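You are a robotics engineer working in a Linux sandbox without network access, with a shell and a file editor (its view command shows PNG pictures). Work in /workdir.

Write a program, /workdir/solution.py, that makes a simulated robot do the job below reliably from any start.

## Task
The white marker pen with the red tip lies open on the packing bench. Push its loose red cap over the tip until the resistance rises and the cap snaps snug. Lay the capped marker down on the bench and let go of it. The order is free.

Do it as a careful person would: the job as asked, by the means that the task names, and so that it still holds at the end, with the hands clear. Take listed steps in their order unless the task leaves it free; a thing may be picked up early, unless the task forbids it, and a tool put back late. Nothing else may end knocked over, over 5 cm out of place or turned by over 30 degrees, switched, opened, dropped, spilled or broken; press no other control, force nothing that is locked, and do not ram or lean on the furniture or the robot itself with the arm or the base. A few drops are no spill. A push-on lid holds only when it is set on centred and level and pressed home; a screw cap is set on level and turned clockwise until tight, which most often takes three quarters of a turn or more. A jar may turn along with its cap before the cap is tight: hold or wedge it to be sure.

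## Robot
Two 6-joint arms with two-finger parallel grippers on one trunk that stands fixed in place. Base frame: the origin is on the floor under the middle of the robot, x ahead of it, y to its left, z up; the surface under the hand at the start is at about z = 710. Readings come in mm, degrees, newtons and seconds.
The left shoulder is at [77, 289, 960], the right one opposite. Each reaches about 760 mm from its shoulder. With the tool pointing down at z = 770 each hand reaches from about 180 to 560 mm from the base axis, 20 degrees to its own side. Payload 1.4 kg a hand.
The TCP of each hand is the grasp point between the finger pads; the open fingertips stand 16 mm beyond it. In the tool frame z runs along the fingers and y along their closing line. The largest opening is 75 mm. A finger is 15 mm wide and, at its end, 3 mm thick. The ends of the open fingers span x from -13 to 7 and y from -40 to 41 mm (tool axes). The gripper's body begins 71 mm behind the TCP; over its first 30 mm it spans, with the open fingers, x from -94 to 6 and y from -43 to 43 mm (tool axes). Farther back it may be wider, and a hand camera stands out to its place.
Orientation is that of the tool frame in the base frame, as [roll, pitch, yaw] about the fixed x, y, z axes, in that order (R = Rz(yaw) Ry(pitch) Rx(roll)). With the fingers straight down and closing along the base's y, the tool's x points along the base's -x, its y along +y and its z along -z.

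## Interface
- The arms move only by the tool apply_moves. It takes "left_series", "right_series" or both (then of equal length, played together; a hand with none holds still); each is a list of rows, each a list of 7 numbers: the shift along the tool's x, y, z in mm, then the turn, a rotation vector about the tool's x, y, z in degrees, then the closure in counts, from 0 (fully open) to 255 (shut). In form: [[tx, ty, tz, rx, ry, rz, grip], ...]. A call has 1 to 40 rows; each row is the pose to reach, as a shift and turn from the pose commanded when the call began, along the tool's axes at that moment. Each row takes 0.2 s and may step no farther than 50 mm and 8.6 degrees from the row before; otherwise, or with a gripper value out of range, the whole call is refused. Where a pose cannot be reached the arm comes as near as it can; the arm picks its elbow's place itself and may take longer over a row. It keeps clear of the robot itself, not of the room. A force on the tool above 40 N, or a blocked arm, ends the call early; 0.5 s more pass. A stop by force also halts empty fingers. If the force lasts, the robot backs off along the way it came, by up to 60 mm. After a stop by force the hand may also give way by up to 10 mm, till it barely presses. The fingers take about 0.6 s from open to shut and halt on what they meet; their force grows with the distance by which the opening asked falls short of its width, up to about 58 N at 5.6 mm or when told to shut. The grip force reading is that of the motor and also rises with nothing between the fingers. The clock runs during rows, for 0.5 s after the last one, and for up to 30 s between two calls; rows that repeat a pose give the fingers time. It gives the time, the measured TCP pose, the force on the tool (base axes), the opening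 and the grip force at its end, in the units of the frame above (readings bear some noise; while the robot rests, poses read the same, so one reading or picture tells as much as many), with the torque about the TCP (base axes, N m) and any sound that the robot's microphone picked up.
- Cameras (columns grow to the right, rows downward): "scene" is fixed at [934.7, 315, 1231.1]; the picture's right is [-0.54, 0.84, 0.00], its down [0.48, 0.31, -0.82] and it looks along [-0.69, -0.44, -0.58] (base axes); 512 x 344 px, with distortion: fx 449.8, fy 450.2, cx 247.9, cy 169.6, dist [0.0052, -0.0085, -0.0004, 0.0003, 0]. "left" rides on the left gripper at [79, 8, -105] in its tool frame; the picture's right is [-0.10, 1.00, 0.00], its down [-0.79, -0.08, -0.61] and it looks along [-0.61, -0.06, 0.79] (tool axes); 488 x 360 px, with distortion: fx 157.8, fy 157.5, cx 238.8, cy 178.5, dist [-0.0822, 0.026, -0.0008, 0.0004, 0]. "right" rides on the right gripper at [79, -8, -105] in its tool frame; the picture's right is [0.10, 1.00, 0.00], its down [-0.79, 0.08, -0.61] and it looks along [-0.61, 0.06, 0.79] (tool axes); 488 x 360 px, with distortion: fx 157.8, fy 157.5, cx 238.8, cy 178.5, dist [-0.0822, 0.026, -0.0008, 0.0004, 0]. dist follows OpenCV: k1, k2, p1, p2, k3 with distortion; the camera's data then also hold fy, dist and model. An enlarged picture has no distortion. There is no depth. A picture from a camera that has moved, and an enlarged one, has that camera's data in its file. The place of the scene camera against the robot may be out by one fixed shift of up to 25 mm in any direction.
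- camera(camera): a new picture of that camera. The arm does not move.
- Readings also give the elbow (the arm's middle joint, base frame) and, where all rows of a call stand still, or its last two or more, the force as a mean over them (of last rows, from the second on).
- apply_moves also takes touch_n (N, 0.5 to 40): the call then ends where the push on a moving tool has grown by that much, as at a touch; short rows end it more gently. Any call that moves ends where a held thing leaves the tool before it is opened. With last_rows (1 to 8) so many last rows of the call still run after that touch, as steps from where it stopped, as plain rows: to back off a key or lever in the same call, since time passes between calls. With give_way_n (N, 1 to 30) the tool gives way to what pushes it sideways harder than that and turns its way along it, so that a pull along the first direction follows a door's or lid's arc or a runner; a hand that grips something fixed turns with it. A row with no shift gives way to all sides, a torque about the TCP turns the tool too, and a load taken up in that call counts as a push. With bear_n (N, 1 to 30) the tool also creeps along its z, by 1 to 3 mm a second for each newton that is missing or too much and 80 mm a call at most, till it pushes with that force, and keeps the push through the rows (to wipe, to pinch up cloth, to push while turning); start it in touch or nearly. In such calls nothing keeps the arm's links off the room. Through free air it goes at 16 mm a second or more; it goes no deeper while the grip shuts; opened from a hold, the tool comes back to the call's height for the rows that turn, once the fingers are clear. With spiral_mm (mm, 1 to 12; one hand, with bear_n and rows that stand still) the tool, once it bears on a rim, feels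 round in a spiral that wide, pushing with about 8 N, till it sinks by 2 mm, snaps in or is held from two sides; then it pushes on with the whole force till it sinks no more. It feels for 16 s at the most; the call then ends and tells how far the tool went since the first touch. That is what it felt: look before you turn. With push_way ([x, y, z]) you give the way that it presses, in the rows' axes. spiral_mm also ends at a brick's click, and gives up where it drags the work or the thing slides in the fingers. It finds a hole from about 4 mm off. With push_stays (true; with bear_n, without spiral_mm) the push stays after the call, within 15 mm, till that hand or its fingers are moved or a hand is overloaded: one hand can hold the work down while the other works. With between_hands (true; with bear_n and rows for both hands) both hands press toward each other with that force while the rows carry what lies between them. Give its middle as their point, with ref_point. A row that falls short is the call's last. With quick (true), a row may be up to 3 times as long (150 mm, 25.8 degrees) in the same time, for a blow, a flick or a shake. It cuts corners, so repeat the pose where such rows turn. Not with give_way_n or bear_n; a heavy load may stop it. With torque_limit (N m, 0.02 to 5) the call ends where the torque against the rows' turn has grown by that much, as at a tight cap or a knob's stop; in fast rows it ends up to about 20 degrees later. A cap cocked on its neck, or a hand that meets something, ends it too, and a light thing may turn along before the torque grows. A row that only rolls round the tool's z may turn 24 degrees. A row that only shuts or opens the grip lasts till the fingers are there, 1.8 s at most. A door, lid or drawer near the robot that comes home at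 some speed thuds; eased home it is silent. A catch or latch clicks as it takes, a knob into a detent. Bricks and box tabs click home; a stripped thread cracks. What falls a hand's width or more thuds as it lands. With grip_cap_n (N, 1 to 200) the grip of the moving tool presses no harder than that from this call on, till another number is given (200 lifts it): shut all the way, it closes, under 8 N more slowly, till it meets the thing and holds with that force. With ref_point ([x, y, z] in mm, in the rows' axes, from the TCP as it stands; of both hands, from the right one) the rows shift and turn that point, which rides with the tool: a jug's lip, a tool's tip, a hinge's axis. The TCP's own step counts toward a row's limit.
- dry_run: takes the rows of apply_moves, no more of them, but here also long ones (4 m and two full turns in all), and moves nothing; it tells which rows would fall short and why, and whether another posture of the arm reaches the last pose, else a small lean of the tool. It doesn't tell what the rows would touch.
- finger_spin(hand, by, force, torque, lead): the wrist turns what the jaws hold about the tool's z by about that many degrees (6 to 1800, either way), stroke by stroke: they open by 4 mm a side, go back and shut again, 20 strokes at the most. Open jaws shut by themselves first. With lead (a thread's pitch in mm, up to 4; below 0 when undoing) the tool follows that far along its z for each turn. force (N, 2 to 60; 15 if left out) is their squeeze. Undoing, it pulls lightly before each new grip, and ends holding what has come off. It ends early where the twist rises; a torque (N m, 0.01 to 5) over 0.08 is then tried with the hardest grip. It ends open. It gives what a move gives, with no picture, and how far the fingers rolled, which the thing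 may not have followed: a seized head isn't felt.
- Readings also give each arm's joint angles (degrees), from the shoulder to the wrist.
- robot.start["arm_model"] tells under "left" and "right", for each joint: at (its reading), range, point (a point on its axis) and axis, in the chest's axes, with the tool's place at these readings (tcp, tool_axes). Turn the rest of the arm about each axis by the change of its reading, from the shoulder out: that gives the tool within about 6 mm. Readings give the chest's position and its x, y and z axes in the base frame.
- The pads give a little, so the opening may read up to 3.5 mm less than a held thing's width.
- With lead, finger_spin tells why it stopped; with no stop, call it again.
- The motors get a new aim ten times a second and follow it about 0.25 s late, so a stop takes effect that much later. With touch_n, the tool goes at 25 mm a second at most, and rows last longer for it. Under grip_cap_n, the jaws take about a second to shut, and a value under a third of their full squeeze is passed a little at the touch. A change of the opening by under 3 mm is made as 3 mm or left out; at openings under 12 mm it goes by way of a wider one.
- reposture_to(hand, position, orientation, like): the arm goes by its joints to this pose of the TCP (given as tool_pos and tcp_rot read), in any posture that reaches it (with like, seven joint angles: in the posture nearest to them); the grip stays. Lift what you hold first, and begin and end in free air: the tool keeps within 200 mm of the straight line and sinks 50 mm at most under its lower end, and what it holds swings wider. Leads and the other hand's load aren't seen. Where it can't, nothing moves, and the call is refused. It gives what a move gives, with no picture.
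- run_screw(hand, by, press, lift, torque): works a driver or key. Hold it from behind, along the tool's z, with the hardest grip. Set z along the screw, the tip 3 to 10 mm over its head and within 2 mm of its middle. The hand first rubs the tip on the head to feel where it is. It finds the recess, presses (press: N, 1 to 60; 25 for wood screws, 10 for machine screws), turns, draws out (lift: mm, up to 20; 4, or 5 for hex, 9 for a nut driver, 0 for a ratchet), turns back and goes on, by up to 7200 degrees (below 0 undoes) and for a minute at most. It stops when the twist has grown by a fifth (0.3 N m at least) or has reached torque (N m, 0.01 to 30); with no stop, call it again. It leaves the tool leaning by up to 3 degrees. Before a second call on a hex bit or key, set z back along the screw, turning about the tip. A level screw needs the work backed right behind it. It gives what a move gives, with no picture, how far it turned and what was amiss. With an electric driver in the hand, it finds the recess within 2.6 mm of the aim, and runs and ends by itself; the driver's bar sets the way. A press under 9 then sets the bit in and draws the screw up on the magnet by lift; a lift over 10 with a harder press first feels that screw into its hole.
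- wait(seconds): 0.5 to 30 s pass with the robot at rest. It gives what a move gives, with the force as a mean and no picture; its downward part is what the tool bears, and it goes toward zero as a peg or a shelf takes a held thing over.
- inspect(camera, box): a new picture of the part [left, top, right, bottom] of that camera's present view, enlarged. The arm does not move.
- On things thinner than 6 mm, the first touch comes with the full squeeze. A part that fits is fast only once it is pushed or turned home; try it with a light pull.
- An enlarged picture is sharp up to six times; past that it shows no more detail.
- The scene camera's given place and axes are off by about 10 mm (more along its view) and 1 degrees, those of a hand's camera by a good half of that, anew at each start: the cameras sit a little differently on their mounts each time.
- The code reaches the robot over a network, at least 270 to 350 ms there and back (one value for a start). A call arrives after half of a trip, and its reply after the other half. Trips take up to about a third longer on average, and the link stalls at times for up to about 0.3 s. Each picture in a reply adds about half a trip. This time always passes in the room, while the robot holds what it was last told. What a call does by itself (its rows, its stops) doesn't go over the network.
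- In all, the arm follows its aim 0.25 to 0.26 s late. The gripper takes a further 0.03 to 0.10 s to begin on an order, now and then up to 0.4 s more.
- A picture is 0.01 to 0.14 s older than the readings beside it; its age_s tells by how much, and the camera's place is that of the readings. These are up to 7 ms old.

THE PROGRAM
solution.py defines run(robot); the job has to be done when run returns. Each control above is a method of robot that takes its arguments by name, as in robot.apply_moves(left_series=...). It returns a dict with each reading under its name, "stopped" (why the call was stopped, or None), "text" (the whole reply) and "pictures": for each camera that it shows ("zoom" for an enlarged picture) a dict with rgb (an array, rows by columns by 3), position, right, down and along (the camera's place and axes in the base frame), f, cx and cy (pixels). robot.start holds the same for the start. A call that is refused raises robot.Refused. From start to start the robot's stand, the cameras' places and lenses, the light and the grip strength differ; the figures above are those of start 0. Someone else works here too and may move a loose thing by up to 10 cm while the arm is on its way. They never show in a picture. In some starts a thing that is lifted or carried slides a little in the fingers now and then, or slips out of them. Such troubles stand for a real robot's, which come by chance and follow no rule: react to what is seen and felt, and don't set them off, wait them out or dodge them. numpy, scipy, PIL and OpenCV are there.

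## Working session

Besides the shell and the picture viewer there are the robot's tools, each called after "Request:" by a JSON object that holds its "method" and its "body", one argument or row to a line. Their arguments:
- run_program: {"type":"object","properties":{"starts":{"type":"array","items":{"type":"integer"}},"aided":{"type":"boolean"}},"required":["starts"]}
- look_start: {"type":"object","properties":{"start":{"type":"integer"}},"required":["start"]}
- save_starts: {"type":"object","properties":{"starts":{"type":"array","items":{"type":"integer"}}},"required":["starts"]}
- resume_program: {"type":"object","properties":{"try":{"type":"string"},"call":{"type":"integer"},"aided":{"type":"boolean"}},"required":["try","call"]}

Start 0 reads:
t: 0.0
left_tool_pos: [314.8, 113.1, 955.9]
left_tcp_rot: [-180.0, 0.4, 179.7]
left_wrist_force: [-0.2, 0.1, -0.2]
left_ft_torque: [0.03, -0.02, -0.01]
left_width: 75.0
left_gripper_force: 0.0
left_joint angles: [32.2, 17.5, 0.0, 89.7, 72.4, 90.3, 31.9]
left_elbow: [143.9, 246.9, 1212.0]
right_tool_pos: [368.6, -141.8, 913.3]
right_tcp_rot: [179.4, 0.3, -180.0]
right_wrist_force: [-0.2, 0.1, -0.3]
right_ft_torque: [0.0, 0.0, 0.0]
right_width: 75.0
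right_gripper_force: 0.1
right_joint angles: [24.0, 26.0, 0.0, 87.6, 65.9, 89.6, 24.0]
right_elbow: [184.0, -245.1, 1197.0]
chest position: [-0.0, 0.1, 960.1]
chest axes: [[1.0, -0.0004, 0.0], [0.0004, 1.0, 0.0], [0.0, 0.0, 1.0]]
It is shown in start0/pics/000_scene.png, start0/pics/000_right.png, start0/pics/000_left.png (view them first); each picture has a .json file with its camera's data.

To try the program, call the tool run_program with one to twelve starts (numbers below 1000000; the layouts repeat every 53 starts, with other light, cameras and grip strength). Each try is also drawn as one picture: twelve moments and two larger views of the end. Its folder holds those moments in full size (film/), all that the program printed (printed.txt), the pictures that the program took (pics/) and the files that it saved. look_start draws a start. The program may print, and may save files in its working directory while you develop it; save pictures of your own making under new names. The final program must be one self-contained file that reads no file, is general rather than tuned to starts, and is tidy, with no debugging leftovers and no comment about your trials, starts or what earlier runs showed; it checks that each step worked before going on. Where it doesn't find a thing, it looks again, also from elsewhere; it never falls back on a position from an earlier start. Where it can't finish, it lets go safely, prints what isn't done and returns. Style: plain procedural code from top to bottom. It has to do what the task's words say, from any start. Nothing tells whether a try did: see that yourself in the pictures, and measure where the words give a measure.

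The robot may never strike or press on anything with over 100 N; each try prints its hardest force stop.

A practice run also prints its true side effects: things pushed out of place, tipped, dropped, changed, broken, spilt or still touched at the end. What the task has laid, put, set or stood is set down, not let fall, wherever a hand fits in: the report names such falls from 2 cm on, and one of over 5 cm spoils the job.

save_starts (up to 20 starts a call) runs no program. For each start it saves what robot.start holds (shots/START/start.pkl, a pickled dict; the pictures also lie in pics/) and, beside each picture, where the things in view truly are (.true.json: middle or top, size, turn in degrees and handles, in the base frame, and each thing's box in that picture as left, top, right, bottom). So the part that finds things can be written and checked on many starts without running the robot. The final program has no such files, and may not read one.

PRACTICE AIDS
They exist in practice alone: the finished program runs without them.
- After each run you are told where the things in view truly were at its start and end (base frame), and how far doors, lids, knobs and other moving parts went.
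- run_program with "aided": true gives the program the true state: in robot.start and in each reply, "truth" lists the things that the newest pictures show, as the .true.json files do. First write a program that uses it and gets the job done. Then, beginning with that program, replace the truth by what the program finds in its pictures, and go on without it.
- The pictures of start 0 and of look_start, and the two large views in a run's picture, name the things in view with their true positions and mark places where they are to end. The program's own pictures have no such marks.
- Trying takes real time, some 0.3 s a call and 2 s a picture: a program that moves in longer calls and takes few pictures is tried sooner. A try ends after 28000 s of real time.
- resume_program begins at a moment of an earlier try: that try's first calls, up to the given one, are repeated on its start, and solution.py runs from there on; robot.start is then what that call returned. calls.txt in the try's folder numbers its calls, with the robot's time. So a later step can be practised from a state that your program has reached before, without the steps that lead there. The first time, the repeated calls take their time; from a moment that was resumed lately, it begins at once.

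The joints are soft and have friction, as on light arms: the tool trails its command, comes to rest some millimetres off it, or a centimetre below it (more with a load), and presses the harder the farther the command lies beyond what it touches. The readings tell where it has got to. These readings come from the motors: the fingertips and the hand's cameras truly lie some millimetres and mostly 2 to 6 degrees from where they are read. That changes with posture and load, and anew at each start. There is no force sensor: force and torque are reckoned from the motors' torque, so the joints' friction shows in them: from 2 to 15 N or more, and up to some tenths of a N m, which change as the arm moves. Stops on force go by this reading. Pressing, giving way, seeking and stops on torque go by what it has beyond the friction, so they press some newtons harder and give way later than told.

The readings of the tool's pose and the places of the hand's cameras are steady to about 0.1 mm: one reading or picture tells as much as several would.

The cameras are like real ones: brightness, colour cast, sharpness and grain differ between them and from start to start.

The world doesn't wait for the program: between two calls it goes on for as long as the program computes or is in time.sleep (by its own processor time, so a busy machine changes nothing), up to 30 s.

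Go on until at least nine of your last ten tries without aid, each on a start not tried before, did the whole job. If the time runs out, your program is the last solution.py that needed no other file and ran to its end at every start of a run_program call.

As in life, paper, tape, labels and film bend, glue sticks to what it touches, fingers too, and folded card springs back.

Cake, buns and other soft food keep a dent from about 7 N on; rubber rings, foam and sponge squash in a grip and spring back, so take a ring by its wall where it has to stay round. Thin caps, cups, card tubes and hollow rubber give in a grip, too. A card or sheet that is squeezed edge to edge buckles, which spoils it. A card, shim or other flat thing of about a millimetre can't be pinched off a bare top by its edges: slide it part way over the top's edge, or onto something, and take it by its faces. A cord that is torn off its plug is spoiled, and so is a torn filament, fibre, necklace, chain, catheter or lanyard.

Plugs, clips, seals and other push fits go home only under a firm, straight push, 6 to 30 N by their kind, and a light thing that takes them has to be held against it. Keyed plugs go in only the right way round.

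```bash
cd /workdir; ls -laR . | head -50; cat start0/pics/*.json; nproc; free -g; python3 -c "import cv2, scipy, numpy, sys; print(cv2.__version__, scipy.__version__, numpy.__version__, sys.version)"
```

```text
.:
total 16
drwxr-xr-x  4 agent agent 4096 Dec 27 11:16 .
drwxr-xr-x 22 root  root  4096 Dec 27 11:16 ..
drwxr-xr-x  2 agent agent 4096 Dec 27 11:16 pics
drwxr-xr-x  3 agent agent 4096 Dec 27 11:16 start0

./pics:
total 8
drwxr-xr-x 2 agent agent 4096 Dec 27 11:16 .
drwxr-xr-x 4 agent agent 4096 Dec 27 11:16 ..

./start0:
total 12
drwxr-xr-x 3 agent agent 4096 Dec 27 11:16 .
drwxr-xr-x 4 agent agent 4096 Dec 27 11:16 ..
drwxr-xr-x 2 agent agent 4096 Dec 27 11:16 pics

./start0/pics:
total 740
drwxr-xr-x 2 agent agent   4096 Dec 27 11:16 .
drwxr-xr-x 3 agent agent   4096 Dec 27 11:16 ..
-rw-r--r-- 1 agent agent    274 Jan  1  1970 000_left.json
-rw-r--r-- 1 agent agent 216880 Jan  1  1970 000_left.png
-rw-r--r-- 1 agent agent    275 Jan  1  1970 000_right.json
-rw-r--r-- 1 agent agent 266822 Jan  1  1970 000_right.png
-rw-r--r-- 1 agent agent    275 Jan  1  1970 000_scene.json
-rw-r--r-- 1 agent agent 248768 Jan  1  1970 000_scene.png
{"position": [234.8, 121.7, 1060.9], "right": [0.1027, 0.9947, 0.0022], "down": [0.7823, -0.082, 0.6175], "along": [0.6144, -0.0618, -0.7866], "f": 157.8, "cx": 238.8, "cy": 178.5, "fy": 157.5, "dist": [-0.0822, 0.026, -0.0008, 0.0004, 0], "model": "radial", "age_s": 0.109}{"position": [287.7, -151.5, 1017.0], "right": [-0.0969, 0.9952, 0.0099], "down": [0.7841, 0.0702, 0.6167], "along": [0.6131, 0.0674, -0.7871], "f": 157.8, "cx": 238.8, "cy": 178.5, "fy": 157.5, "dist": [-0.0822, 0.026, -0.0008, 0.0004, 0], "model": "radial", "age_s": 0.106}{"position": [934.7, 315.0, 1231.1], "right": [-0.5413, 0.8408, 0.0], "down": [0.4845, 0.3119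, -0.8173], "along": [-0.6872, -0.4424, -0.5762], "f": 449.8, "cx": 247.9, "cy": 169.6, "fy": 450.2, "dist": [0.0052, -0.0085, -0.0004, 0.0003, 0], "model": "radial", "age_s": 0.087}2
               total        used        free      shared  buff/cache   available
Mem:               3           0           3           0           0           3
Swap:              0           0           0
4.12.0 1.16.1 2.3.5 3.13.15 (main, Aug  5 2026, 12:25:43) [GCC 15.3.0]
```

View /workdir/start0/pics/000_scene.png

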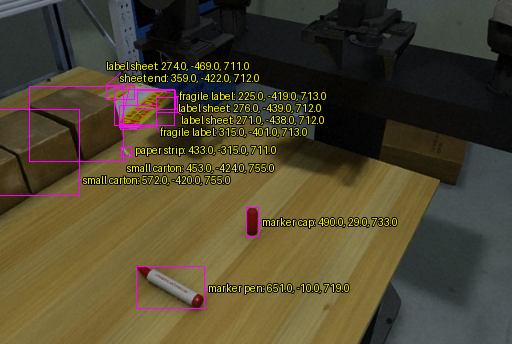

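View /workdir/start0/pics/000_right.png

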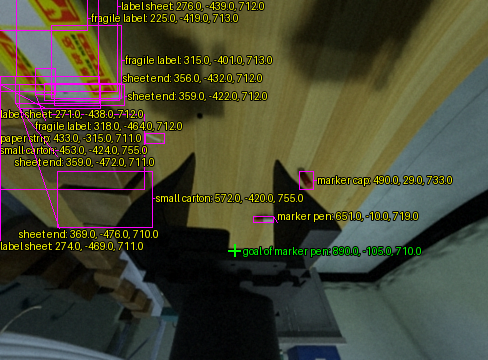

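View /workdir/start0/pics/000_left.png

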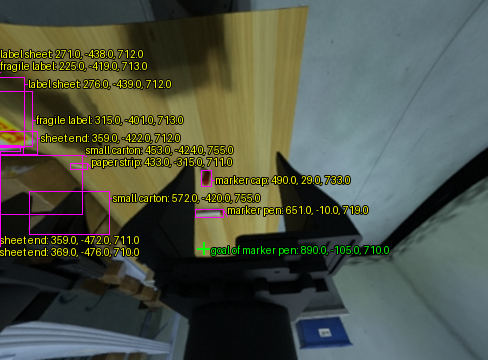

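Request:
{"method": "save_starts", "body": {
  "starts": [0,1,2,3,4,5,6,7,8,9,10,11,12,13,14,15,16,17,18,19]
}}

```text
shots/0: start.pkl, pics/000_scene.true.json, pics/000_right.true.json, pics/000_left.true.json
shots/1: start.pkl, pics/000_scene.true.json, pics/000_right.true.json, pics/000_left.true.json
shots/2: start.pkl, pics/000_scene.true.json, pics/000_right.true.json, pics/000_left.true.json
shots/3: start.pkl, pics/000_scene.true.json, pics/000_right.true.json, pics/000_left.true.json
shots/4: start.pkl, pics/000_scene.true.json, pics/000_right.true.json, pics/000_left.true.json
shots/5: start.pkl, pics/000_scene.true.json, pics/000_right.true.json, pics/000_left.true.json
shots/6: start.pkl, pics/000_scene.true.json, pics/000_right.true.json, pics/000_left.true.json
shots/7: start.pkl, pics/000_scene.true.json, pics/000_right.true.json, pics/000_left.true.json
shots/8: start.pkl, pics/000_scene.true.json, pics/000_right.true.json, pics/000_left.true.json
shots/9: start.pkl, pics/000_scene.true.json, pics/000_right.true.json, pics/000_left.true.json
shots/10: start.pkl, pics/000_scene.true.json, pics/000_right.true.json, pics/000_left.true.json
shots/11: start.pkl, pics/000_scene.true.json, pics/000_right.true.json, pics/000_left.true.json
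shots/12: start.pkl, pics/000_scene.true.json, pics/000_right.true.json, pics/000_left.true.json
shots/13: start.pkl, pics/000_scene.true.json, pics/000_right.true.json, pics/000_left.true.json
shots/14: start.pkl, pics/000_scene.true.json, pics/000_right.true.json, pics/000_left.true.json
shots/15: start.pkl, pics/000_scene.true.json, pics/000_right.true.json, pics/000_left.true.json
shots/16: start.pkl, pics/000_scene.true.json, pics/000_right.true.json, pics/000_left.true.json
shots/17: start.pkl, pics/000_scene.true.json, pics/000_right.true.json, pics/000_left.true.json
shots/18: start.pkl, pics/000_scene.true.json, pics/000_right.true.json, pics/000_left.true.json
shots/19: start.pkl, pics/000_scene.true.json, pics/000_right.true.json, pics/000_left.true.json
```

```bash
cd /workdir; ls shots/0 shots/0/pics; cat shots/0/pics/000_scene.true.json; echo; python3 -c "
import pickle, pprint
d=pickle.load(open('shots/0/start.pkl','rb'))
for k,v in d.items():
    if k=='pictures':
        for c,p in v.items():
            print(c,{a:(b if a!='rgb' else b.shape) for a,b in p.items()})
    else:
        print(k, ':', v)
"
```

```text
shots/0:
pics
start.pkl

shots/0/pics:
000_left.json
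000_left.png
000_left.true.json
000_right.json
000_right.png
000_right.true.json
000_scene.json
000_scene.png
000_scene.true.json
{"time_s": 0.0, "things": [{"name": "marker pen", "centre": [651.0, -10.0, 719.0], "size": [18.0, 18.0, 119.0], "yaw": 180.0, "tilt": 90, "foot_top_z": [709.0, 729.0], "box": [136, 266, 204, 308]}, {"name": "packing bench", "top": [890.0, -105.0, 710.0], "size": [1410.0, 704.0], "yaw": 180.0}, {"name": "paper strip", "centre": [433.0, -315.0, 711.0], "corners": [[428.0, -335.0, 710.0], [443.0, -298.0, 710.0], [438.0, -296.0, 710.0], [423.0, -333.0, 710.0]], "top_z": 711.0, "own_corners": [[438.0, -296.0, 710.0], [423.0, -333.0, 710.0], [428.0, -335.0, 710.0], [443.0, -298.0, 710.0]], "lies_open": 1.0, "box": [121, 147, 131, 157]}, {"name": "marker cap", "centre": [490.0, 29.0, 733.0], "size": [18.0, 20.0, 46.0], "yaw": 180.0, "tilt": 0, "foot_top_z": [710.0, 756.0], "box": [246, 207, 258, 236]}, {"name": "fragile label", "centre": [315.0, -401.0, 713.0], "size": [88.0, 56.0, 0.0], "yaw": -169.0, "tilt": 0, "foot_top_z": [713.0, 713.0], "box": [119, 105, 156, 127]}, {"name": "small carton", "centre": [453.0, -424.0, 755.0], "size": [105.0, 142.0, 91.0], "yaw": -180.0, "tilt": 0, "foot_top_z": [710.0, 801.0], "box": [29, 86, 123, 161]}, {"name": "sheet end", "centre": [359.0, -422.0, 712.0], "moves": "turns", "axis": [-0.2, 0.98, 0.0], "pivot": [348.0, -424.0, 712.0], "now": 0.0, "shut_open": [-120.0, 120.0], "box": [120, 124, 140, 129]}, {"name": "sheet end", "centre": [356.0, -432.0, 712.0], "moves": "turns", "axis": [-0.07, 1.0, 0.0], "pivot": [345.0, -433.0, 712.0], "now": 0.0, "shut_open": [-120.0, 120.0]}, {"name": "label sheet", "centre": [276.0, -439.0, 712.0], "size": [148.0, 122.0, 0.0], "yaw": -169.0, "tilt": 0, "foot_top_z": [712.0,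 713.0], "box": [114, 89, 174, 125]}, {"name": "fragile label", "centre": [225.0, -419.0, 713.0], "size": [88.0, 56.0, 0.0], "yaw": -169.0, "tilt": 0, "foot_top_z": [713.0, 713.0], "box": [137, 90, 175, 109]}, {"name": "label sheet", "centre": [271.0, -438.0, 712.0], "size": [148.0, 122.0, 0.0], "yaw": -176.0, "tilt": 0, "foot_top_z": [711.0, 712.0], "box": [156, 97, 177, 112]}, {"name": "small carton", "centre": [572.0, -420.0, 755.0], "size": [105.0, 146.0, 91.0], "yaw": 179.0, "tilt": 0, "foot_top_z": [710.0, 801.0], "box": [-19, 109, 79, 195]}, {"name": "fragile label", "centre": [318.0, -464.0, 712.0], "size": [88.0, 56.0, 0.0], "yaw": -176.0, "tilt": 0, "foot_top_z": [712.0, 712.0]}, {"name": "sheet end", "centre": [359.0, -472.0, 711.0], "moves": "turns", "axis": [0.04, 1.0, 0.0], "pivot": [348.0, -472.0, 711.0], "now": 0.0, "shut_open": [-120.0, 120.0]}, {"name": "sheet end", "centre": [369.0, -476.0, 710.0], "moves": "turns", "axis": [0.02, 1.0, 0.0], "pivot": [358.0, -475.0, 710.0], "now": -0.0, "shut_open": [-120.0, 120.0]}, {"name": "label sheet", "centre": [274.0, -469.0, 711.0], "size": [148.0, 122.0, 0.0], "yaw": -2.0, "tilt": 0, "foot_top_z": [711.0, 711.0], "box": [106, 85, 134, 99]}]}
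stopped : None
text : t: 0.0
left_tool_pos: [314.8, 113.1, 955.9]
left_tcp_rot: [-180.0, 0.4, 179.7]
left_wrist_force: [-0.2, 0.1, -0.2]
left_ft_torque: [0.03, -0.02, -0.01]
left_width: 75.0
left_gripper_force: 0.0
left_joint angles: [32.2, 17.5, 0.0, 89.7, 72.4, 90.3, 31.9]
left_elbow: [143.9, 246.9, 1212.0]
right_tool_pos: [368.6, -141.8, 913.3]
right_tcp_rot: [179.4, 0.3, -180.0]
right_wrist_force: [-0.2, 0.1, -0.3]
right_ft_torque: [0.0, 0.0, 0.0]
right_width: 75.0
right_gripper_force: 0.1
right_joint angles: [24.0, 26.0, 0.0, 87.6, 65.9, 89.6, 24.0]
right_elbow: [184.0, -245.1, 1197.0]
chest position: [-0.0, 0.1, 960.1]
chest axes: [[1.0, -0.0004, 0.0], [0.0004, 1.0, 0.0], [0.0, 0.0, 1.0]]
t : 0.0
left_tool_pos : [314.8, 113.1, 955.9]
left_tcp_rot : [-180.0, 0.4, 179.7]
left_wrist_force : [-0.2, 0.1, -0.2]
left_ft_torque : [0.03, -0.02, -0.01]
left_width : 75.0
left_gripper_force : 0.0
left_joint angles : [32.2, 17.5, 0.0, 89.7, 72.4, 90.3, 31.9]
left_elbow : [143.9, 246.9, 1212.0]
right_tool_pos : [368.6, -141.8, 913.3]
right_tcp_rot : [179.4, 0.3, -180.0]
right_wrist_force : [-0.2, 0.1, -0.3]
right_ft_torque : [0.0, 0.0, 0.0]
right_width : 75.0
right_gripper_force : 0.1
right_joint angles : [24.0, 26.0, 0.0, 87.6, 65.9, 89.6, 24.0]
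right_elbow : [184.0, -245.1, 1197.0]
chest position : [-0.0, 0.1, 960.1]
chest axes : [[1.0, -0.0004, 0.0], [0.0004, 1.0, 0.0], [0.0, 0.0, 1.0]]
scene {'position': array([ 934.7,  315. , 1231.1]), 'right': array([-0.5413,  0.8408,  0.    ]), 'down': array([ 0.4845,  0.3119, -0.8173]), 'along': array([-0.6872, -0.4424, -0.5762]), 'f': 449.8, 'cx': 247.9, 'cy': 169.6, 'fy': 450.2, 'dist': array([ 0.0052, -0.0085, -0.0004,  0.0003,  0.    ]), 'model': 'radial', 'age_s': 0.087, 'rgb': (344, 512, 3)}
right {'position': array([ 287.7, -151.5, 1017. ]), 'right': array([-0.0969,  0.9952,  0.0099]), 'down': array([0.7841, 0.0702, 0.6167]), 'along': array([ 0.6131,  0.0674, -0.7871]), 'f': 157.8, 'cx': 238.8, 'cy': 178.5, 'fy': 157.5, 'dist': array([-0.0822,  0.026 , -0.0008,  0.0004,  0.    ]), 'model': 'radial', 'age_s': 0.106, 'rgb': (360, 488, 3)}
left {'position': array([ 234.8,  121.7, 1060.9]), 'right': array([0.1027, 0.9947, 0.0022]), 'down': array([ 0.7823, -0.082 ,  0.6175]), 'along': array([ 0.6144, -0.0618, -0.7866]), 'f': 157.8, 'cx': 238.8, 'cy': 178.5, 'fy': 157.5, 'dist': array([-0.0822,  0.026 , -0.0008,  0.0004,  0.    ]), 'model': 'radial', 'age_s': 0.109, 'rgb': (360, 488, 3)}
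arm_model : {'left': {'at': [32.15, 17.51, 0.0, 89.73, 72.44, 90.26, 31.92], 'range': [[-148.0, 173.0], [-88.0, 118.0], [0.0, 0.0], [2.0, 175.0], [-88.0, 88.0], [2.0, 178.0], [-118.0, 118.0]], 'point': [[60.0, 300.0, -40.9], [76.9, 289.3, 0.0], [76.9, 289.3, 0.0], [144.2, 247.1, 251.8], [357.3, 113.1, 236.5], [391.1, 91.9, 162.7], [357.9, 112.9, 127.2]], 'axis': [[0.0, 0.0, -1.0], [0.5322, 0.8466, 0.0], [0.0, 0.0, 0.0], [0.5322, 0.8466, 0.0], [0.5322, 0.8466, 0.0], [0.8466, -0.5322, 0.0056], [-0.0071, -0.0008, 1.0]], 'slides': [False, False, False, False, False, False, False], 'tcp': [314.9, 113.2, -4.1], 'tool_axes': [[-1.0, 0.0041, -0.0071], [0.0041, 1.0, 0.0009], [0.0071, 0.0008, -1.0]]}, 'right': {'at': [24.0, 26.04, 0.0, 87.62, 65.85, 89.61, 23.99], 'range': [[-148.0, 173.0], [-88.0, 118.0], [0.0, 0.0], [2.0, 175.0], [-88.0, 88.0], [2.0, 178.0], [-118.0, 118.0]], 'point': [[60.0, -300.0, -40.9], [78.3, -291.8, 0.0], [78.3, -291.8, 0.0], [184.2, -244.7, 237.2], [411.1, -143.6, 193.8], [447.8, -127.3, 120.1], [411.9, -143.0, 84.5]], 'axis': [[0.0, 0.0, 1.0], [-0.4068, 0.9135, 0.0], [0.0, 0.0, 0.0], [-0.4068, 0.9135, 0.0], [-0.4068, 0.9135, 0.0], [-0.9135, -0.4068, -0.0084], [0.0049, 0.0097, -0.9999]], 'slides': [False, False, False, False, False, False, False], 'tcp': [368.5, -141.8, -46.7], 'tool_axes': [[-1.0, -0.0003, -0.0049], [-0.0003, 1.0, 0.0097], [0.0049, 0.0097, -0.9999]]}}
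```

Request:
{"method": "save_starts", "body": {
  "starts": [20,21,22,23,24,25,26,27,28,29,30,31,32,33,34,35,36,37,38,39]
}}

```text
shots/20: start.pkl, pics/000_scene.true.json, pics/000_right.true.json, pics/000_left.true.json
shots/21: start.pkl, pics/000_scene.true.json, pics/000_right.true.json, pics/000_left.true.json
shots/22: start.pkl, pics/000_scene.true.json, pics/000_right.true.json, pics/000_left.true.json
shots/23: start.pkl, pics/000_scene.true.json, pics/000_right.true.json, pics/000_left.true.json
shots/24: start.pkl, pics/000_scene.true.json, pics/000_right.true.json, pics/000_left.true.json
shots/25: start.pkl, pics/000_scene.true.json, pics/000_right.true.json, pics/000_left.true.json
shots/26: start.pkl, pics/000_scene.true.json, pics/000_right.true.json, pics/000_left.true.json
shots/27: start.pkl, pics/000_scene.true.json, pics/000_right.true.json, pics/000_left.true.json
shots/28: start.pkl, pics/000_scene.true.json, pics/000_right.true.json, pics/000_left.true.json
shots/29: start.pkl, pics/000_scene.true.json, pics/000_right.true.json, pics/000_left.true.json
shots/30: start.pkl, pics/000_scene.true.json, pics/000_right.true.json, pics/000_left.true.json
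shots/31: start.pkl, pics/000_scene.true.json, pics/000_right.true.json, pics/000_left.true.json
shots/32: start.pkl, pics/000_scene.true.json, pics/000_right.true.json, pics/000_left.true.json
shots/33: start.pkl, pics/000_scene.true.json, pics/000_right.true.json, pics/000_left.true.json
shots/34: start.pkl, pics/000_scene.true.json, pics/000_right.true.json, pics/000_left.true.json
shots/35: start.pkl, pics/000_scene.true.json, pics/000_right.true.json, pics/000_left.true.json
shots/36: start.pkl, pics/000_scene.true.json, pics/000_right.true.json, pics/000_left.true.json
shots/37: start.pkl, pics/000_scene.true.json, pics/000_right.true.json, pics/000_left.true.json
shots/38: start.pkl, pics/000_scene.true.json, pics/000_right.true.json, pics/000_left.true.json
shots/39: start.pkl, pics/000_scene.true.json, pics/000_right.true.json, pics/000_left.true.json
```

```bash
cd /workdir; cat > tab.py <<'E'
import pickle, json, glob, os, numpy as np
for s in sorted(int(x) for x in os.listdir('shots')):
    d=pickle.load(open(f'shots/{s}/start.pkl','rb'))
    T={}
    names=set()
    for c in ['scene','left','right']:
        for t in json.load(open(f'shots/{s}/pics/000_{c}.true.json'))['things']:
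            T.setdefault(t['name'],t); names.add(t['name'])
    p=T.get('marker pen'); c=T.get('marker cap'); b=T.get('packing bench')
    print(s,'pen',p and (p['centre'],p['size'],p['yaw'],p['tilt']),'cap',c and (c['centre'],c['size'],c['yaw'],c['tilt']),'bench',b and (b['top'],b['size'],b['yaw']))
    print('    L',d['left_tool_pos'],'R',d['right_tool_pos'],'cam',d['pictures']['scene']['position'],d['pictures']['scene']['f'],d['chest position'], sorted(names-{'marker pen','marker cap','packing bench'}))
E
python3 tab.py
```

```text
0 pen ([651.0, -10.0, 719.0], [18.0, 18.0, 119.0], 180.0, 90) cap ([490.0, 29.0, 733.0], [18.0, 20.0, 46.0], 180.0, 0) bench ([890.0, -105.0, 710.0], [1410.0, 704.0], 180.0)
    L [314.8, 113.1, 955.9] R [368.6, -141.8, 913.3] cam [ 934.7  315.  1231.1] 449.8 [-0.0, 0.1, 960.1] ['fragile label', 'label sheet', 'paper strip', 'sheet end', 'small carton']
1 pen ([601.0, 40.0, 719.0], [18.0, 18.0, 119.0], 180.0, 90) cap ([440.0, 79.0, 733.0], [18.0, 20.0, 46.0], 180.0, 0) bench ([840.0, -55.0, 710.0], [1410.0, 704.0], 180.0)
    L [288.9, 166.2, 1002.6] R [318.8, -96.0, 941.0] cam [ 702.  -307.1 1386.8] 475.7 [0.0, 0.0, 960.2] ['fragile label', 'label sheet', 'paper strip', 'sheet end', 'small carton']
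2 pen ([601.0, -10.0, 719.0], [18.0, 18.0, 119.0], 180.0, 90) cap ([440.0, 29.0, 733.0], [18.0, 20.0, 46.0], 180.0, 0) bench None
    L [305.3, 135.9, 1014.0] R [307.7, -127.9, 985.7] cam [ 885.4   42.6 1357. ] 409.0 [-0.1, -0.1, 960.0] ['fragile label', 'label sheet', 'paper strip', 'sheet end', 'small carton']
3 pen ([651.0, -10.0, 719.0], [18.0, 18.0, 119.0], 180.0, 90) cap ([490.0, 29.0, 733.0], [18.0, 20.0, 46.0], 180.0, 0) bench ([890.0, -105.0, 710.0], [1410.0, 704.0], 180.0)
    L [301.3, 145.3, 988.7] R [307.1, -130.5, 953.8] cam [ 888.3 -339.1 1262.3] 444.3 [-0.0, -0.0, 960.1] ['fragile label', 'label sheet', 'paper strip', 'sheet end', 'small carton']
4 pen ([601.0, 40.0, 719.0], [18.0, 18.0, 119.0], 180.0, 90) cap ([440.0, 79.0, 733.0], [18.0, 20.0, 46.0], 180.0, 0) bench None
    L [336.6, 206.2, 982.9] R [325.1, -69.8, 912.7] cam [ 996.6  256.  1697.4] 475.7 [0.1, -0.0, 959.9] ['fragile label', 'label sheet', 'paper strip', 'sheet end', 'small carton']
5 pen ([601.0, -10.0, 719.0], [18.0, 18.0, 119.0], 180.0, 90) cap ([440.0, 29.0, 733.0], [18.0, 20.0, 46.0], 180.0, 0) bench ([840.0, -105.0, 710.0], [1410.0, 704.0], 180.0)
    L [371.5, 212.2, 944.9] R [318.7, -92.3, 963.5] cam [1260.8  355.5 1389.2] 475.7 [0.1, 0.0, 960.0] ['fragile label', 'label sheet', 'paper strip', 'sheet end', 'small carton']
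6 pen ([651.0, -10.0, 719.0], [18.0, 18.0, 119.0], 180.0, 90) cap ([490.0, 29.0, 733.0], [18.0, 20.0, 46.0], 180.0, 0) bench ([890.0, -105.0, 710.0], [1410.0, 704.0], 180.0)
    L [257.3, 93.2, 1009.0] R [363.8, -150.1, 934.9] cam [ 925.2 -272.1 1310.1] 429.2 [-0.0, 0.0, 959.9] ['fragile label', 'label sheet', 'paper strip', 'sheet end', 'small carton']
7 pen ([601.0, 40.0, 719.0], [18.0, 18.0, 119.0], 180.0, 90) cap ([440.0, 79.0, 733.0], [18.0, 20.0, 46.0], 180.0, 0) bench ([840.0, -55.0, 710.0], [1410.0, 704.0], 180.0)
    L [327.2, 223.0, 938.8] R [266.8, -61.8, 981.2] cam [ 903.3   64.9 1336.9] 409.0 [-0.1, -0.0, 959.9] ['fragile label', 'label sheet', 'paper strip', 'sheet end', 'small carton']
8 pen ([601.0, -10.0, 719.0], [18.0, 18.0, 119.0], 180.0, 90) cap ([440.0, 29.0, 733.0], [18.0, 20.0, 46.0], 180.0, 0) bench ([840.0, -105.0, 710.0], [1410.0, 704.0], 180.0)
    L [295.8, 157.6, 1015.5] R [311.5, -119.1, 971.2] cam [ 897.5  261.5 1272.8] 434.7 [0.0, -0.1, 959.9] ['fragile label', 'label sheet', 'paper strip', 'sheet end', 'small carton']
9 pen ([651.0, -10.0, 719.0], [18.0, 18.0, 119.0], 180.0, 90) cap ([490.0, 29.0, 733.0], [18.0, 20.0, 46.0], 180.0, 0) bench ([890.0, -105.0, 710.0], [1410.0, 704.0], 180.0)
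    L [314.1, 116.6, 941.8] R [351.5, -177.6, 912.9] cam [1004.   203.7 1213.9] 437.4 [-0.3, 0.0, 960.0] ['fragile label', 'label sheet', 'paper strip', 'sheet end', 'small carton']
10 pen ([601.0, 40.0, 719.0], [18.0, 18.0, 119.0], 180.0, 90) cap ([440.0, 79.0, 733.0], [18.0, 20.0, 46.0], 180.0, 0) bench ([840.0, -55.0, 710.0], [1410.0, 704.0], 180.0)
    L [293.7, 158.9, 994.9] R [261.6, -80.5, 982.4] cam [ 886.3  133.4 1351.4] 408.4 [-0.1, -0.1, 960.0] ['fragile label', 'label sheet', 'paper strip', 'sheet end', 'small carton']
11 pen ([601.0, -9.0, 719.0], [18.0, 18.0, 119.0], -180.0, 90) cap ([440.0, 29.0, 733.0], [18.0, 20.0, 46.0], 180.0, 0) bench ([840.0, -105.0, 710.0], [1410.0, 704.0], -180.0)
    L [306.6, 134.4, 997.2] R [258.0, -88.0, 1012.0] cam [1213.4 -168.8 1477. ] 475.7 [0.2, -0.0, 960.1] ['fragile label', 'paper strip', 'small carton']
12 pen ([651.0, -10.0, 719.0], [18.0, 18.0, 119.0], 180.0, 90) cap ([490.0, 29.0, 733.0], [18.0, 20.0, 46.0], 180.0, 0) bench None
    L [343.8, 196.3, 951.6] R [315.8, -104.1, 951.9] cam [ 952.5  -33.5 1340.1] 418.4 [-0.0, 0.1, 960.1] ['fragile label', 'label sheet', 'paper strip', 'sheet end', 'small carton']
13 pen ([601.0, 40.0, 719.0], [18.0, 18.0, 119.0], 180.0, 90) cap ([440.0, 79.0, 733.0], [18.0, 20.0, 46.0], 180.0, 0) bench ([840.0, -55.0, 710.0], [1410.0, 704.0], 180.0)
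    L [282.2, 176.9, 1023.2] R [260.1, -78.6, 1010.5] cam [1138.9 -328.9 1491.9] 475.7 [-0.2, 0.0, 959.9] ['fragile label', 'label sheet', 'paper strip', 'sheet end', 'small carton']
14 pen ([601.0, -10.0, 719.0], [18.0, 18.0, 119.0], 180.0, 90) cap ([440.0, 29.0, 733.0], [18.0, 20.0, 46.0], 180.0, 0) bench ([840.0, -105.0, 710.0], [1410.0, 704.0], 180.0)
    L [291.1, 167.7, 1019.0] R [307.4, -127.2, 984.5] cam [ 905.6  248.4 1273.2] 432.5 [0.0, 0.0, 960.1] ['fragile label', 'label sheet', 'paper strip', 'sheet end', 'small carton']
15 pen ([651.0, -10.0, 719.0], [18.0, 18.0, 119.0], 180.0, 90) cap ([490.0, 29.0, 733.0], [18.0, 20.0, 46.0], 180.0, 0) bench ([890.0, -105.0, 710.0], [1410.0, 704.0], 180.0)
    L [369.2, 144.9, 945.3] R [297.3, -150.9, 1001.3] cam [ 984.    54.1 1299.5] 416.5 [-0.0, -0.0, 960.0] ['fragile label', 'label sheet', 'paper strip', 'sheet end', 'small carton']
16 pen ([601.0, 40.0, 719.0], [18.0, 18.0, 119.0], 180.0, 90) cap ([440.0, 79.0, 733.0], [18.0, 20.0, 46.0], 180.0, 0) bench ([840.0, -55.0, 710.0], [1410.0, 704.0], 180.0)
    L [283.5, 174.9, 1012.6] R [260.6, -77.5, 994.5] cam [ 934.   235.5 1258.9] 425.5 [-0.0, -0.1, 960.1] ['fragile label', 'label sheet', 'paper strip', 'sheet end', 'small carton']
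17 pen ([601.0, -10.0, 719.0], [18.0, 18.0, 119.0], 180.0, 90) cap ([440.0, 29.0, 733.0], [18.0, 20.0, 46.0], 180.0, 0) bench ([840.0, -105.0, 710.0], [1410.0, 704.0], 180.0)
    L [308.7, 127.6, 967.6] R [305.7, -132.7, 994.9] cam [ 929.   219.6 1246.9] 433.3 [-0.1, 0.1, 959.9] ['fragile label', 'label sheet', 'paper strip', 'sheet end', 'small carton']
18 pen ([651.0, -10.0, 719.0], [18.0, 18.0, 119.0], 180.0, 90) cap ([490.0, 29.0, 733.0], [18.0, 20.0, 46.0], 180.0, 0) bench ([890.0, -105.0, 710.0], [1410.0, 704.0], 180.0)
    L [256.2, 96.8, 1004.5] R [355.3, -169.8, 956.0] cam [1290.2 -368.8 1391.6] 475.7 [-0.2, 0.0, 960.0] ['fragile label', 'label sheet', 'paper strip', 'sheet end', 'small carton']
19 pen ([601.0, 40.0, 719.0], [18.0, 18.0, 119.0], 180.0, 90) cap ([440.0, 79.0, 733.0], [18.0, 20.0, 46.0], 180.0, 0) bench ([840.0, -55.0, 710.0], [1410.0, 704.0], 180.0)
    L [291.2, 161.8, 1014.8] R [322.4, -82.1, 913.5] cam [ 932.4   57.4 1307.5] 418.0 [0.1, -0.0, 960.0] ['fragile label', 'label sheet', 'paper strip', 'sheet end', 'small carton']
20 pen ([601.0, -10.0, 719.0], [18.0, 18.0, 119.0], 180.0, 90) cap ([440.0, 29.0, 733.0], [18.0, 20.0, 46.0], 180.0, 0) bench ([840.0, -105.0, 710.0], [1410.0, 704.0], 180.0)
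    L [310.1, 126.2, 949.9] R [309.6, -122.0, 974.4] cam [ 891.    75.1 1346.1] 409.6 [-0.0, -0.1, 960.0] ['fragile label', 'label sheet', 'paper strip', 'sheet end', 'small carton']
21 pen ([651.0, -10.0, 719.0], [18.0, 18.0, 119.0], 180.0, 90) cap ([490.0, 29.0, 733.0], [18.0, 20.0, 46.0], 180.0, 0) bench ([890.0, -105.0, 710.0], [1410.0, 704.0], 180.0)
    L [313.3, 117.3, 995.4] R [365.9, -144.9, 912.9] cam [ 943.1  128.2 1332.4] 412.0 [-0.1, 0.1, 960.0] ['fragile label', 'label sheet', 'paper strip', 'sheet end', 'small carton']
22 pen ([601.0, 40.0, 719.0], [18.0, 18.0, 119.0], 180.0, 90) cap ([440.0, 79.0, 733.0], [18.0, 20.0, 46.0], 180.0, 0) bench ([840.0, -55.0, 710.0], [1410.0, 704.0], 180.0)
    L [349.8, 182.3, 912.6] R [372.2, -132.7, 913.2] cam [ 995.1  -71.3 1210.3] 455.7 [-0.1, 0.1, 959.9] ['fragile label', 'label sheet', 'paper strip', 'sheet end', 'small carton']
23 pen ([601.0, -10.0, 719.0], [18.0, 18.0, 119.0], 180.0, 90) cap ([440.0, 29.0, 733.0], [18.0, 20.0, 46.0], 180.0, 0) bench ([840.0, -105.0, 710.0], [1410.0, 704.0], 180.0)
    L [299.8, 146.4, 983.0] R [317.2, -97.0, 957.7] cam [ 939.6   71.7 1292.4] 418.8 [0.0, -0.0, 959.8] ['fragile label', 'label sheet', 'paper strip', 'sheet end', 'small carton']
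24 pen ([651.0, -10.0, 719.0], [18.0, 18.0, 119.0], 180.0, 90) cap ([490.0, 29.0, 733.0], [18.0, 20.0, 46.0], 180.0, 0) bench None
    L [298.0, 152.0, 986.1] R [308.5, -119.9, 980.8] cam [ 792.  -316.2 1358.2] 438.7 [0.2, 0.1, 960.0] ['fragile label', 'label sheet', 'paper strip', 'sheet end', 'small carton']
25 pen ([601.0, 40.0, 719.0], [18.0, 18.0, 119.0], 180.0, 90) cap ([440.0, 79.0, 733.0], [18.0, 20.0, 46.0], 180.0, 0) bench ([840.0, -55.0, 710.0], [1410.0, 704.0], 180.0)
    L [328.0, 221.6, 955.3] R [324.0, -81.7, 938.7] cam [1131.1  359.7 1542.5] 475.7 [0.0, -0.0, 959.9] ['fragile label', 'label sheet', 'paper strip', 'sheet end', 'small carton']
26 pen ([601.0, -10.0, 719.0], [18.0, 18.0, 119.0], 180.0, 90) cap ([440.0, 29.0, 733.0], [18.0, 20.0, 46.0], 180.0, 0) bench ([840.0, -105.0, 710.0], [1410.0, 704.0], 180.0)
    L [298.5, 147.3, 1011.0] R [258.7, -81.3, 1011.0] cam [ 926.1   77.  1307.4] 415.4 [-0.2, -0.1, 960.0] ['fragile label', 'paper strip', 'small carton']
27 pen ([601.0, 40.0, 719.0], [18.0, 18.0, 119.0], 180.0, 90) cap ([440.0, 79.0, 733.0], [18.0, 20.0, 46.0], 180.0, 0) bench ([840.0, -55.0, 710.0], [1410.0, 704.0], 180.0)
    L [301.6, 143.7, 968.4] R [269.0, -52.0, 977.1] cam [ 883.7   12.9 1360.4] 413.5 [0.0, 0.1, 960.0] ['fragile label', 'label sheet', 'paper strip', 'sheet end', 'small carton']
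28 pen ([601.0, -10.0, 719.0], [18.0, 18.0, 119.0], 180.0, 90) cap ([440.0, 29.0, 733.0], [18.0, 20.0, 46.0], 180.0, 0) bench ([840.0, -105.0, 710.0], [1410.0, 704.0], 180.0)
    L [290.8, 166.6, 1008.0] R [393.4, -160.8, 911.9] cam [ 916.  -129.4 1306.3] 425.2 [0.1, -0.1, 960.0] ['fragile label', 'label sheet', 'paper strip', 'sheet end', 'small carton']
29 pen ([601.0, 40.0, 719.0], [18.0, 18.0, 119.0], 180.0, 90) cap ([440.0, 79.0, 733.0], [18.0, 20.0, 46.0], 180.0, 0) bench ([840.0, -55.0, 710.0], [1410.0, 704.0], 180.0)
    L [385.4, 227.6, 939.1] R [315.1, -104.1, 983.6] cam [ 942.5  -89.5 1256.4] 433.6 [0.0, -0.1, 960.2] ['fragile label', 'label sheet', 'paper strip', 'sheet end', 'small carton']
30 pen ([601.0, -10.0, 719.0], [18.0, 18.0, 119.0], 180.0, 90) cap ([440.0, 29.0, 733.0], [18.0, 20.0, 46.0], 180.0, 0) bench ([840.0, -105.0, 710.0], [1410.0, 704.0], 180.0)
    L [302.8, 141.9, 1006.7] R [315.2, -107.5, 940.2] cam [ 851.8   13.7 1387.4] 406.9 [0.2, -0.1, 960.0] ['fragile label', 'label sheet', 'paper strip', 'sheet end', 'small carton']
31 pen ([601.0, 40.0, 719.0], [18.0, 18.0, 119.0], 180.0, 90) cap ([440.0, 79.0, 733.0], [18.0, 20.0, 46.0], 180.0, 0) bench ([840.0, -55.0, 710.0], [1410.0, 704.0], 180.0)
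    L [352.9, 176.8, 912.8] R [311.2, -117.7, 966.1] cam [ 910.7 -193.6 1279.7] 443.3 [0.1, 0.1, 959.9] ['fragile label', 'label sheet', 'paper strip', 'sheet end', 'small carton']
32 pen ([601.0, -10.0, 719.0], [18.0, 18.0, 119.0], 180.0, 90) cap ([440.0, 29.0, 733.0], [18.0, 20.0, 46.0], 180.0, 0) bench ([840.0, -105.0, 710.0], [1410.0, 704.0], 180.0)
    L [297.2, 152.7, 1008.7] R [365.0, -146.8, 913.0] cam [ 867.3  280.  1290. ] 434.7 [0.2, 0.2, 960.0] ['fragile label', 'label sheet', 'paper strip', 'sheet end', 'small carton']
33 pen ([601.0, 40.0, 719.0], [18.0, 18.0, 119.0], 180.0, 90) cap ([440.0, 79.0, 733.0], [18.0, 20.0, 46.0], 180.0, 0) bench ([840.0, -55.0, 710.0], [1410.0, 704.0], 180.0)
    L [387.4, 194.6, 913.1] R [370.7, -135.9, 913.0] cam [ 982.7   30.9 1242.7] 435.0 [-0.2, -0.1, 960.0] ['fragile label', 'label sheet', 'paper strip', 'sheet end', 'small carton']
34 pen ([601.0, -10.0, 719.0], [18.0, 18.0, 119.0], 180.0, 90) cap ([440.0, 29.0, 733.0], [18.0, 20.0, 46.0], 180.0, 0) bench ([840.0, -105.0, 710.0], [1410.0, 704.0], 180.0)
    L [307.8, 128.2, 998.2] R [260.5, -77.2, 996.4] cam [ 857.4   64.4 1380.6] 405.1 [0.0, -0.1, 960.0] ['fragile label', 'paper strip', 'small carton']
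35 pen ([601.0, 40.0, 719.0], [18.0, 18.0, 119.0], 180.0, 90) cap ([440.0, 79.0, 733.0], [18.0, 20.0, 46.0], 180.0, 0) bench ([840.0, -55.0, 710.0], [1410.0, 704.0], 180.0)
    L [284.2, 173.7, 1003.6] R [327.6, -59.6, 913.5] cam [ 882.   245.1 1320.4] 417.2 [0.0, 0.0, 960.0] ['fragile label', 'label sheet', 'paper strip', 'sheet end', 'small carton']
36 pen ([601.0, -10.0, 719.0], [18.0, 18.0, 119.0], 180.0, 90) cap ([440.0, 29.0, 733.0], [18.0, 20.0, 46.0], 180.0, 0) bench ([840.0, -105.0, 710.0], [1410.0, 704.0], 180.0)
    L [354.0, 177.5, 913.1] R [302.8, -137.6, 1014.6] cam [ 766.9 -151.7 1423.6] 413.6 [0.0, 0.1, 960.0] ['fragile label', 'label sheet', 'paper strip', 'sheet end', 'small carton']
37 pen ([601.0, -10.0, 719.0], [18.0, 18.0, 119.0], 180.0, 90) cap ([440.0, 29.0, 733.0], [18.0, 20.0, 46.0], 180.0, 0) bench None
    L [297.9, 152.8, 989.1] R [367.4, -142.8, 912.8] cam [ 953.8  192.1 1226.7] 434.0 [0.1, 0.0, 960.0] ['fragile label', 'label sheet', 'paper strip', 'sheet end', 'small carton']
38 pen ([601.0, -10.0, 719.0], [18.0, 18.0, 119.0], 180.0, 90) cap ([440.0, 29.0, 733.0], [18.0, 20.0, 46.0], 180.0, 0) bench ([840.0, -105.0, 710.0], [1410.0, 704.0], 180.0)
    L [307.2, 132.8, 981.9] R [313.3, -115.1, 947.5] cam [1203.7   20.6 1523. ] 475.7 [-0.1, 0.0, 959.9] ['fragile label', 'label sheet', 'paper strip', 'sheet end', 'small carton']
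39 pen ([601.0, -10.0, 719.0], [18.0, 18.0, 119.0], 180.0, 90) cap ([440.0, 29.0, 733.0], [18.0, 20.0, 46.0], 180.0, 0) bench ([840.0, -105.0, 710.0], [1410.0, 704.0], 180.0)
    L [315.6, 111.3, 989.9] R [307.6, -131.0, 952.1] cam [ 811.1  151.2 1402.4] 475.7 [0.0, 0.1, 960.1] ['fragile label', 'label sheet', 'paper strip', 'sheet end', 'small carton']
```

```bash
cd /workdir; cat > mont.py <<'E'
import pickle, numpy as np, cv2
ims=[]
for s in range(12):
    d=pickle.load(open(f'shots/{s}/start.pkl','rb'))
    ims.append(d['pictures']['scene']['rgb'][:,:,::-1])
    print(d['pictures']['scene']['rgb'].shape)
m=np.vstack([np.hstack(ims[i*3:i*3+3]) for i in range(4)])
cv2.imwrite('m_scene.png',m)
d=pickle.load(open(f'shots/0/start.pkl','rb'))
a=d['pictures']['scene']['rgb'][190:330,110:290,::-1]
cv2.imwrite('m_z.png',cv2.resize(a,None,fx=6,fy=6,interpolation=cv2.INTER_CUBIC))
cv2.imwrite('m_h.png',cv2.resize(np.hstack([d['pictures'][c]['rgb'][:,:,::-1] for c in ['left','right']]),None,fx=1.6,fy=1.6,interpolation=cv2.INTER_CUBIC))
E
python3 mont.py
```

```text
(344, 512, 3)
(344, 512, 3)
(344, 512, 3)
(344, 512, 3)
(344, 512, 3)
(344, 512, 3)
(344, 512, 3)
(344, 512, 3)
(344, 512, 3)
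(344, 512, 3)
(344, 512, 3)
(344, 512, 3)
```

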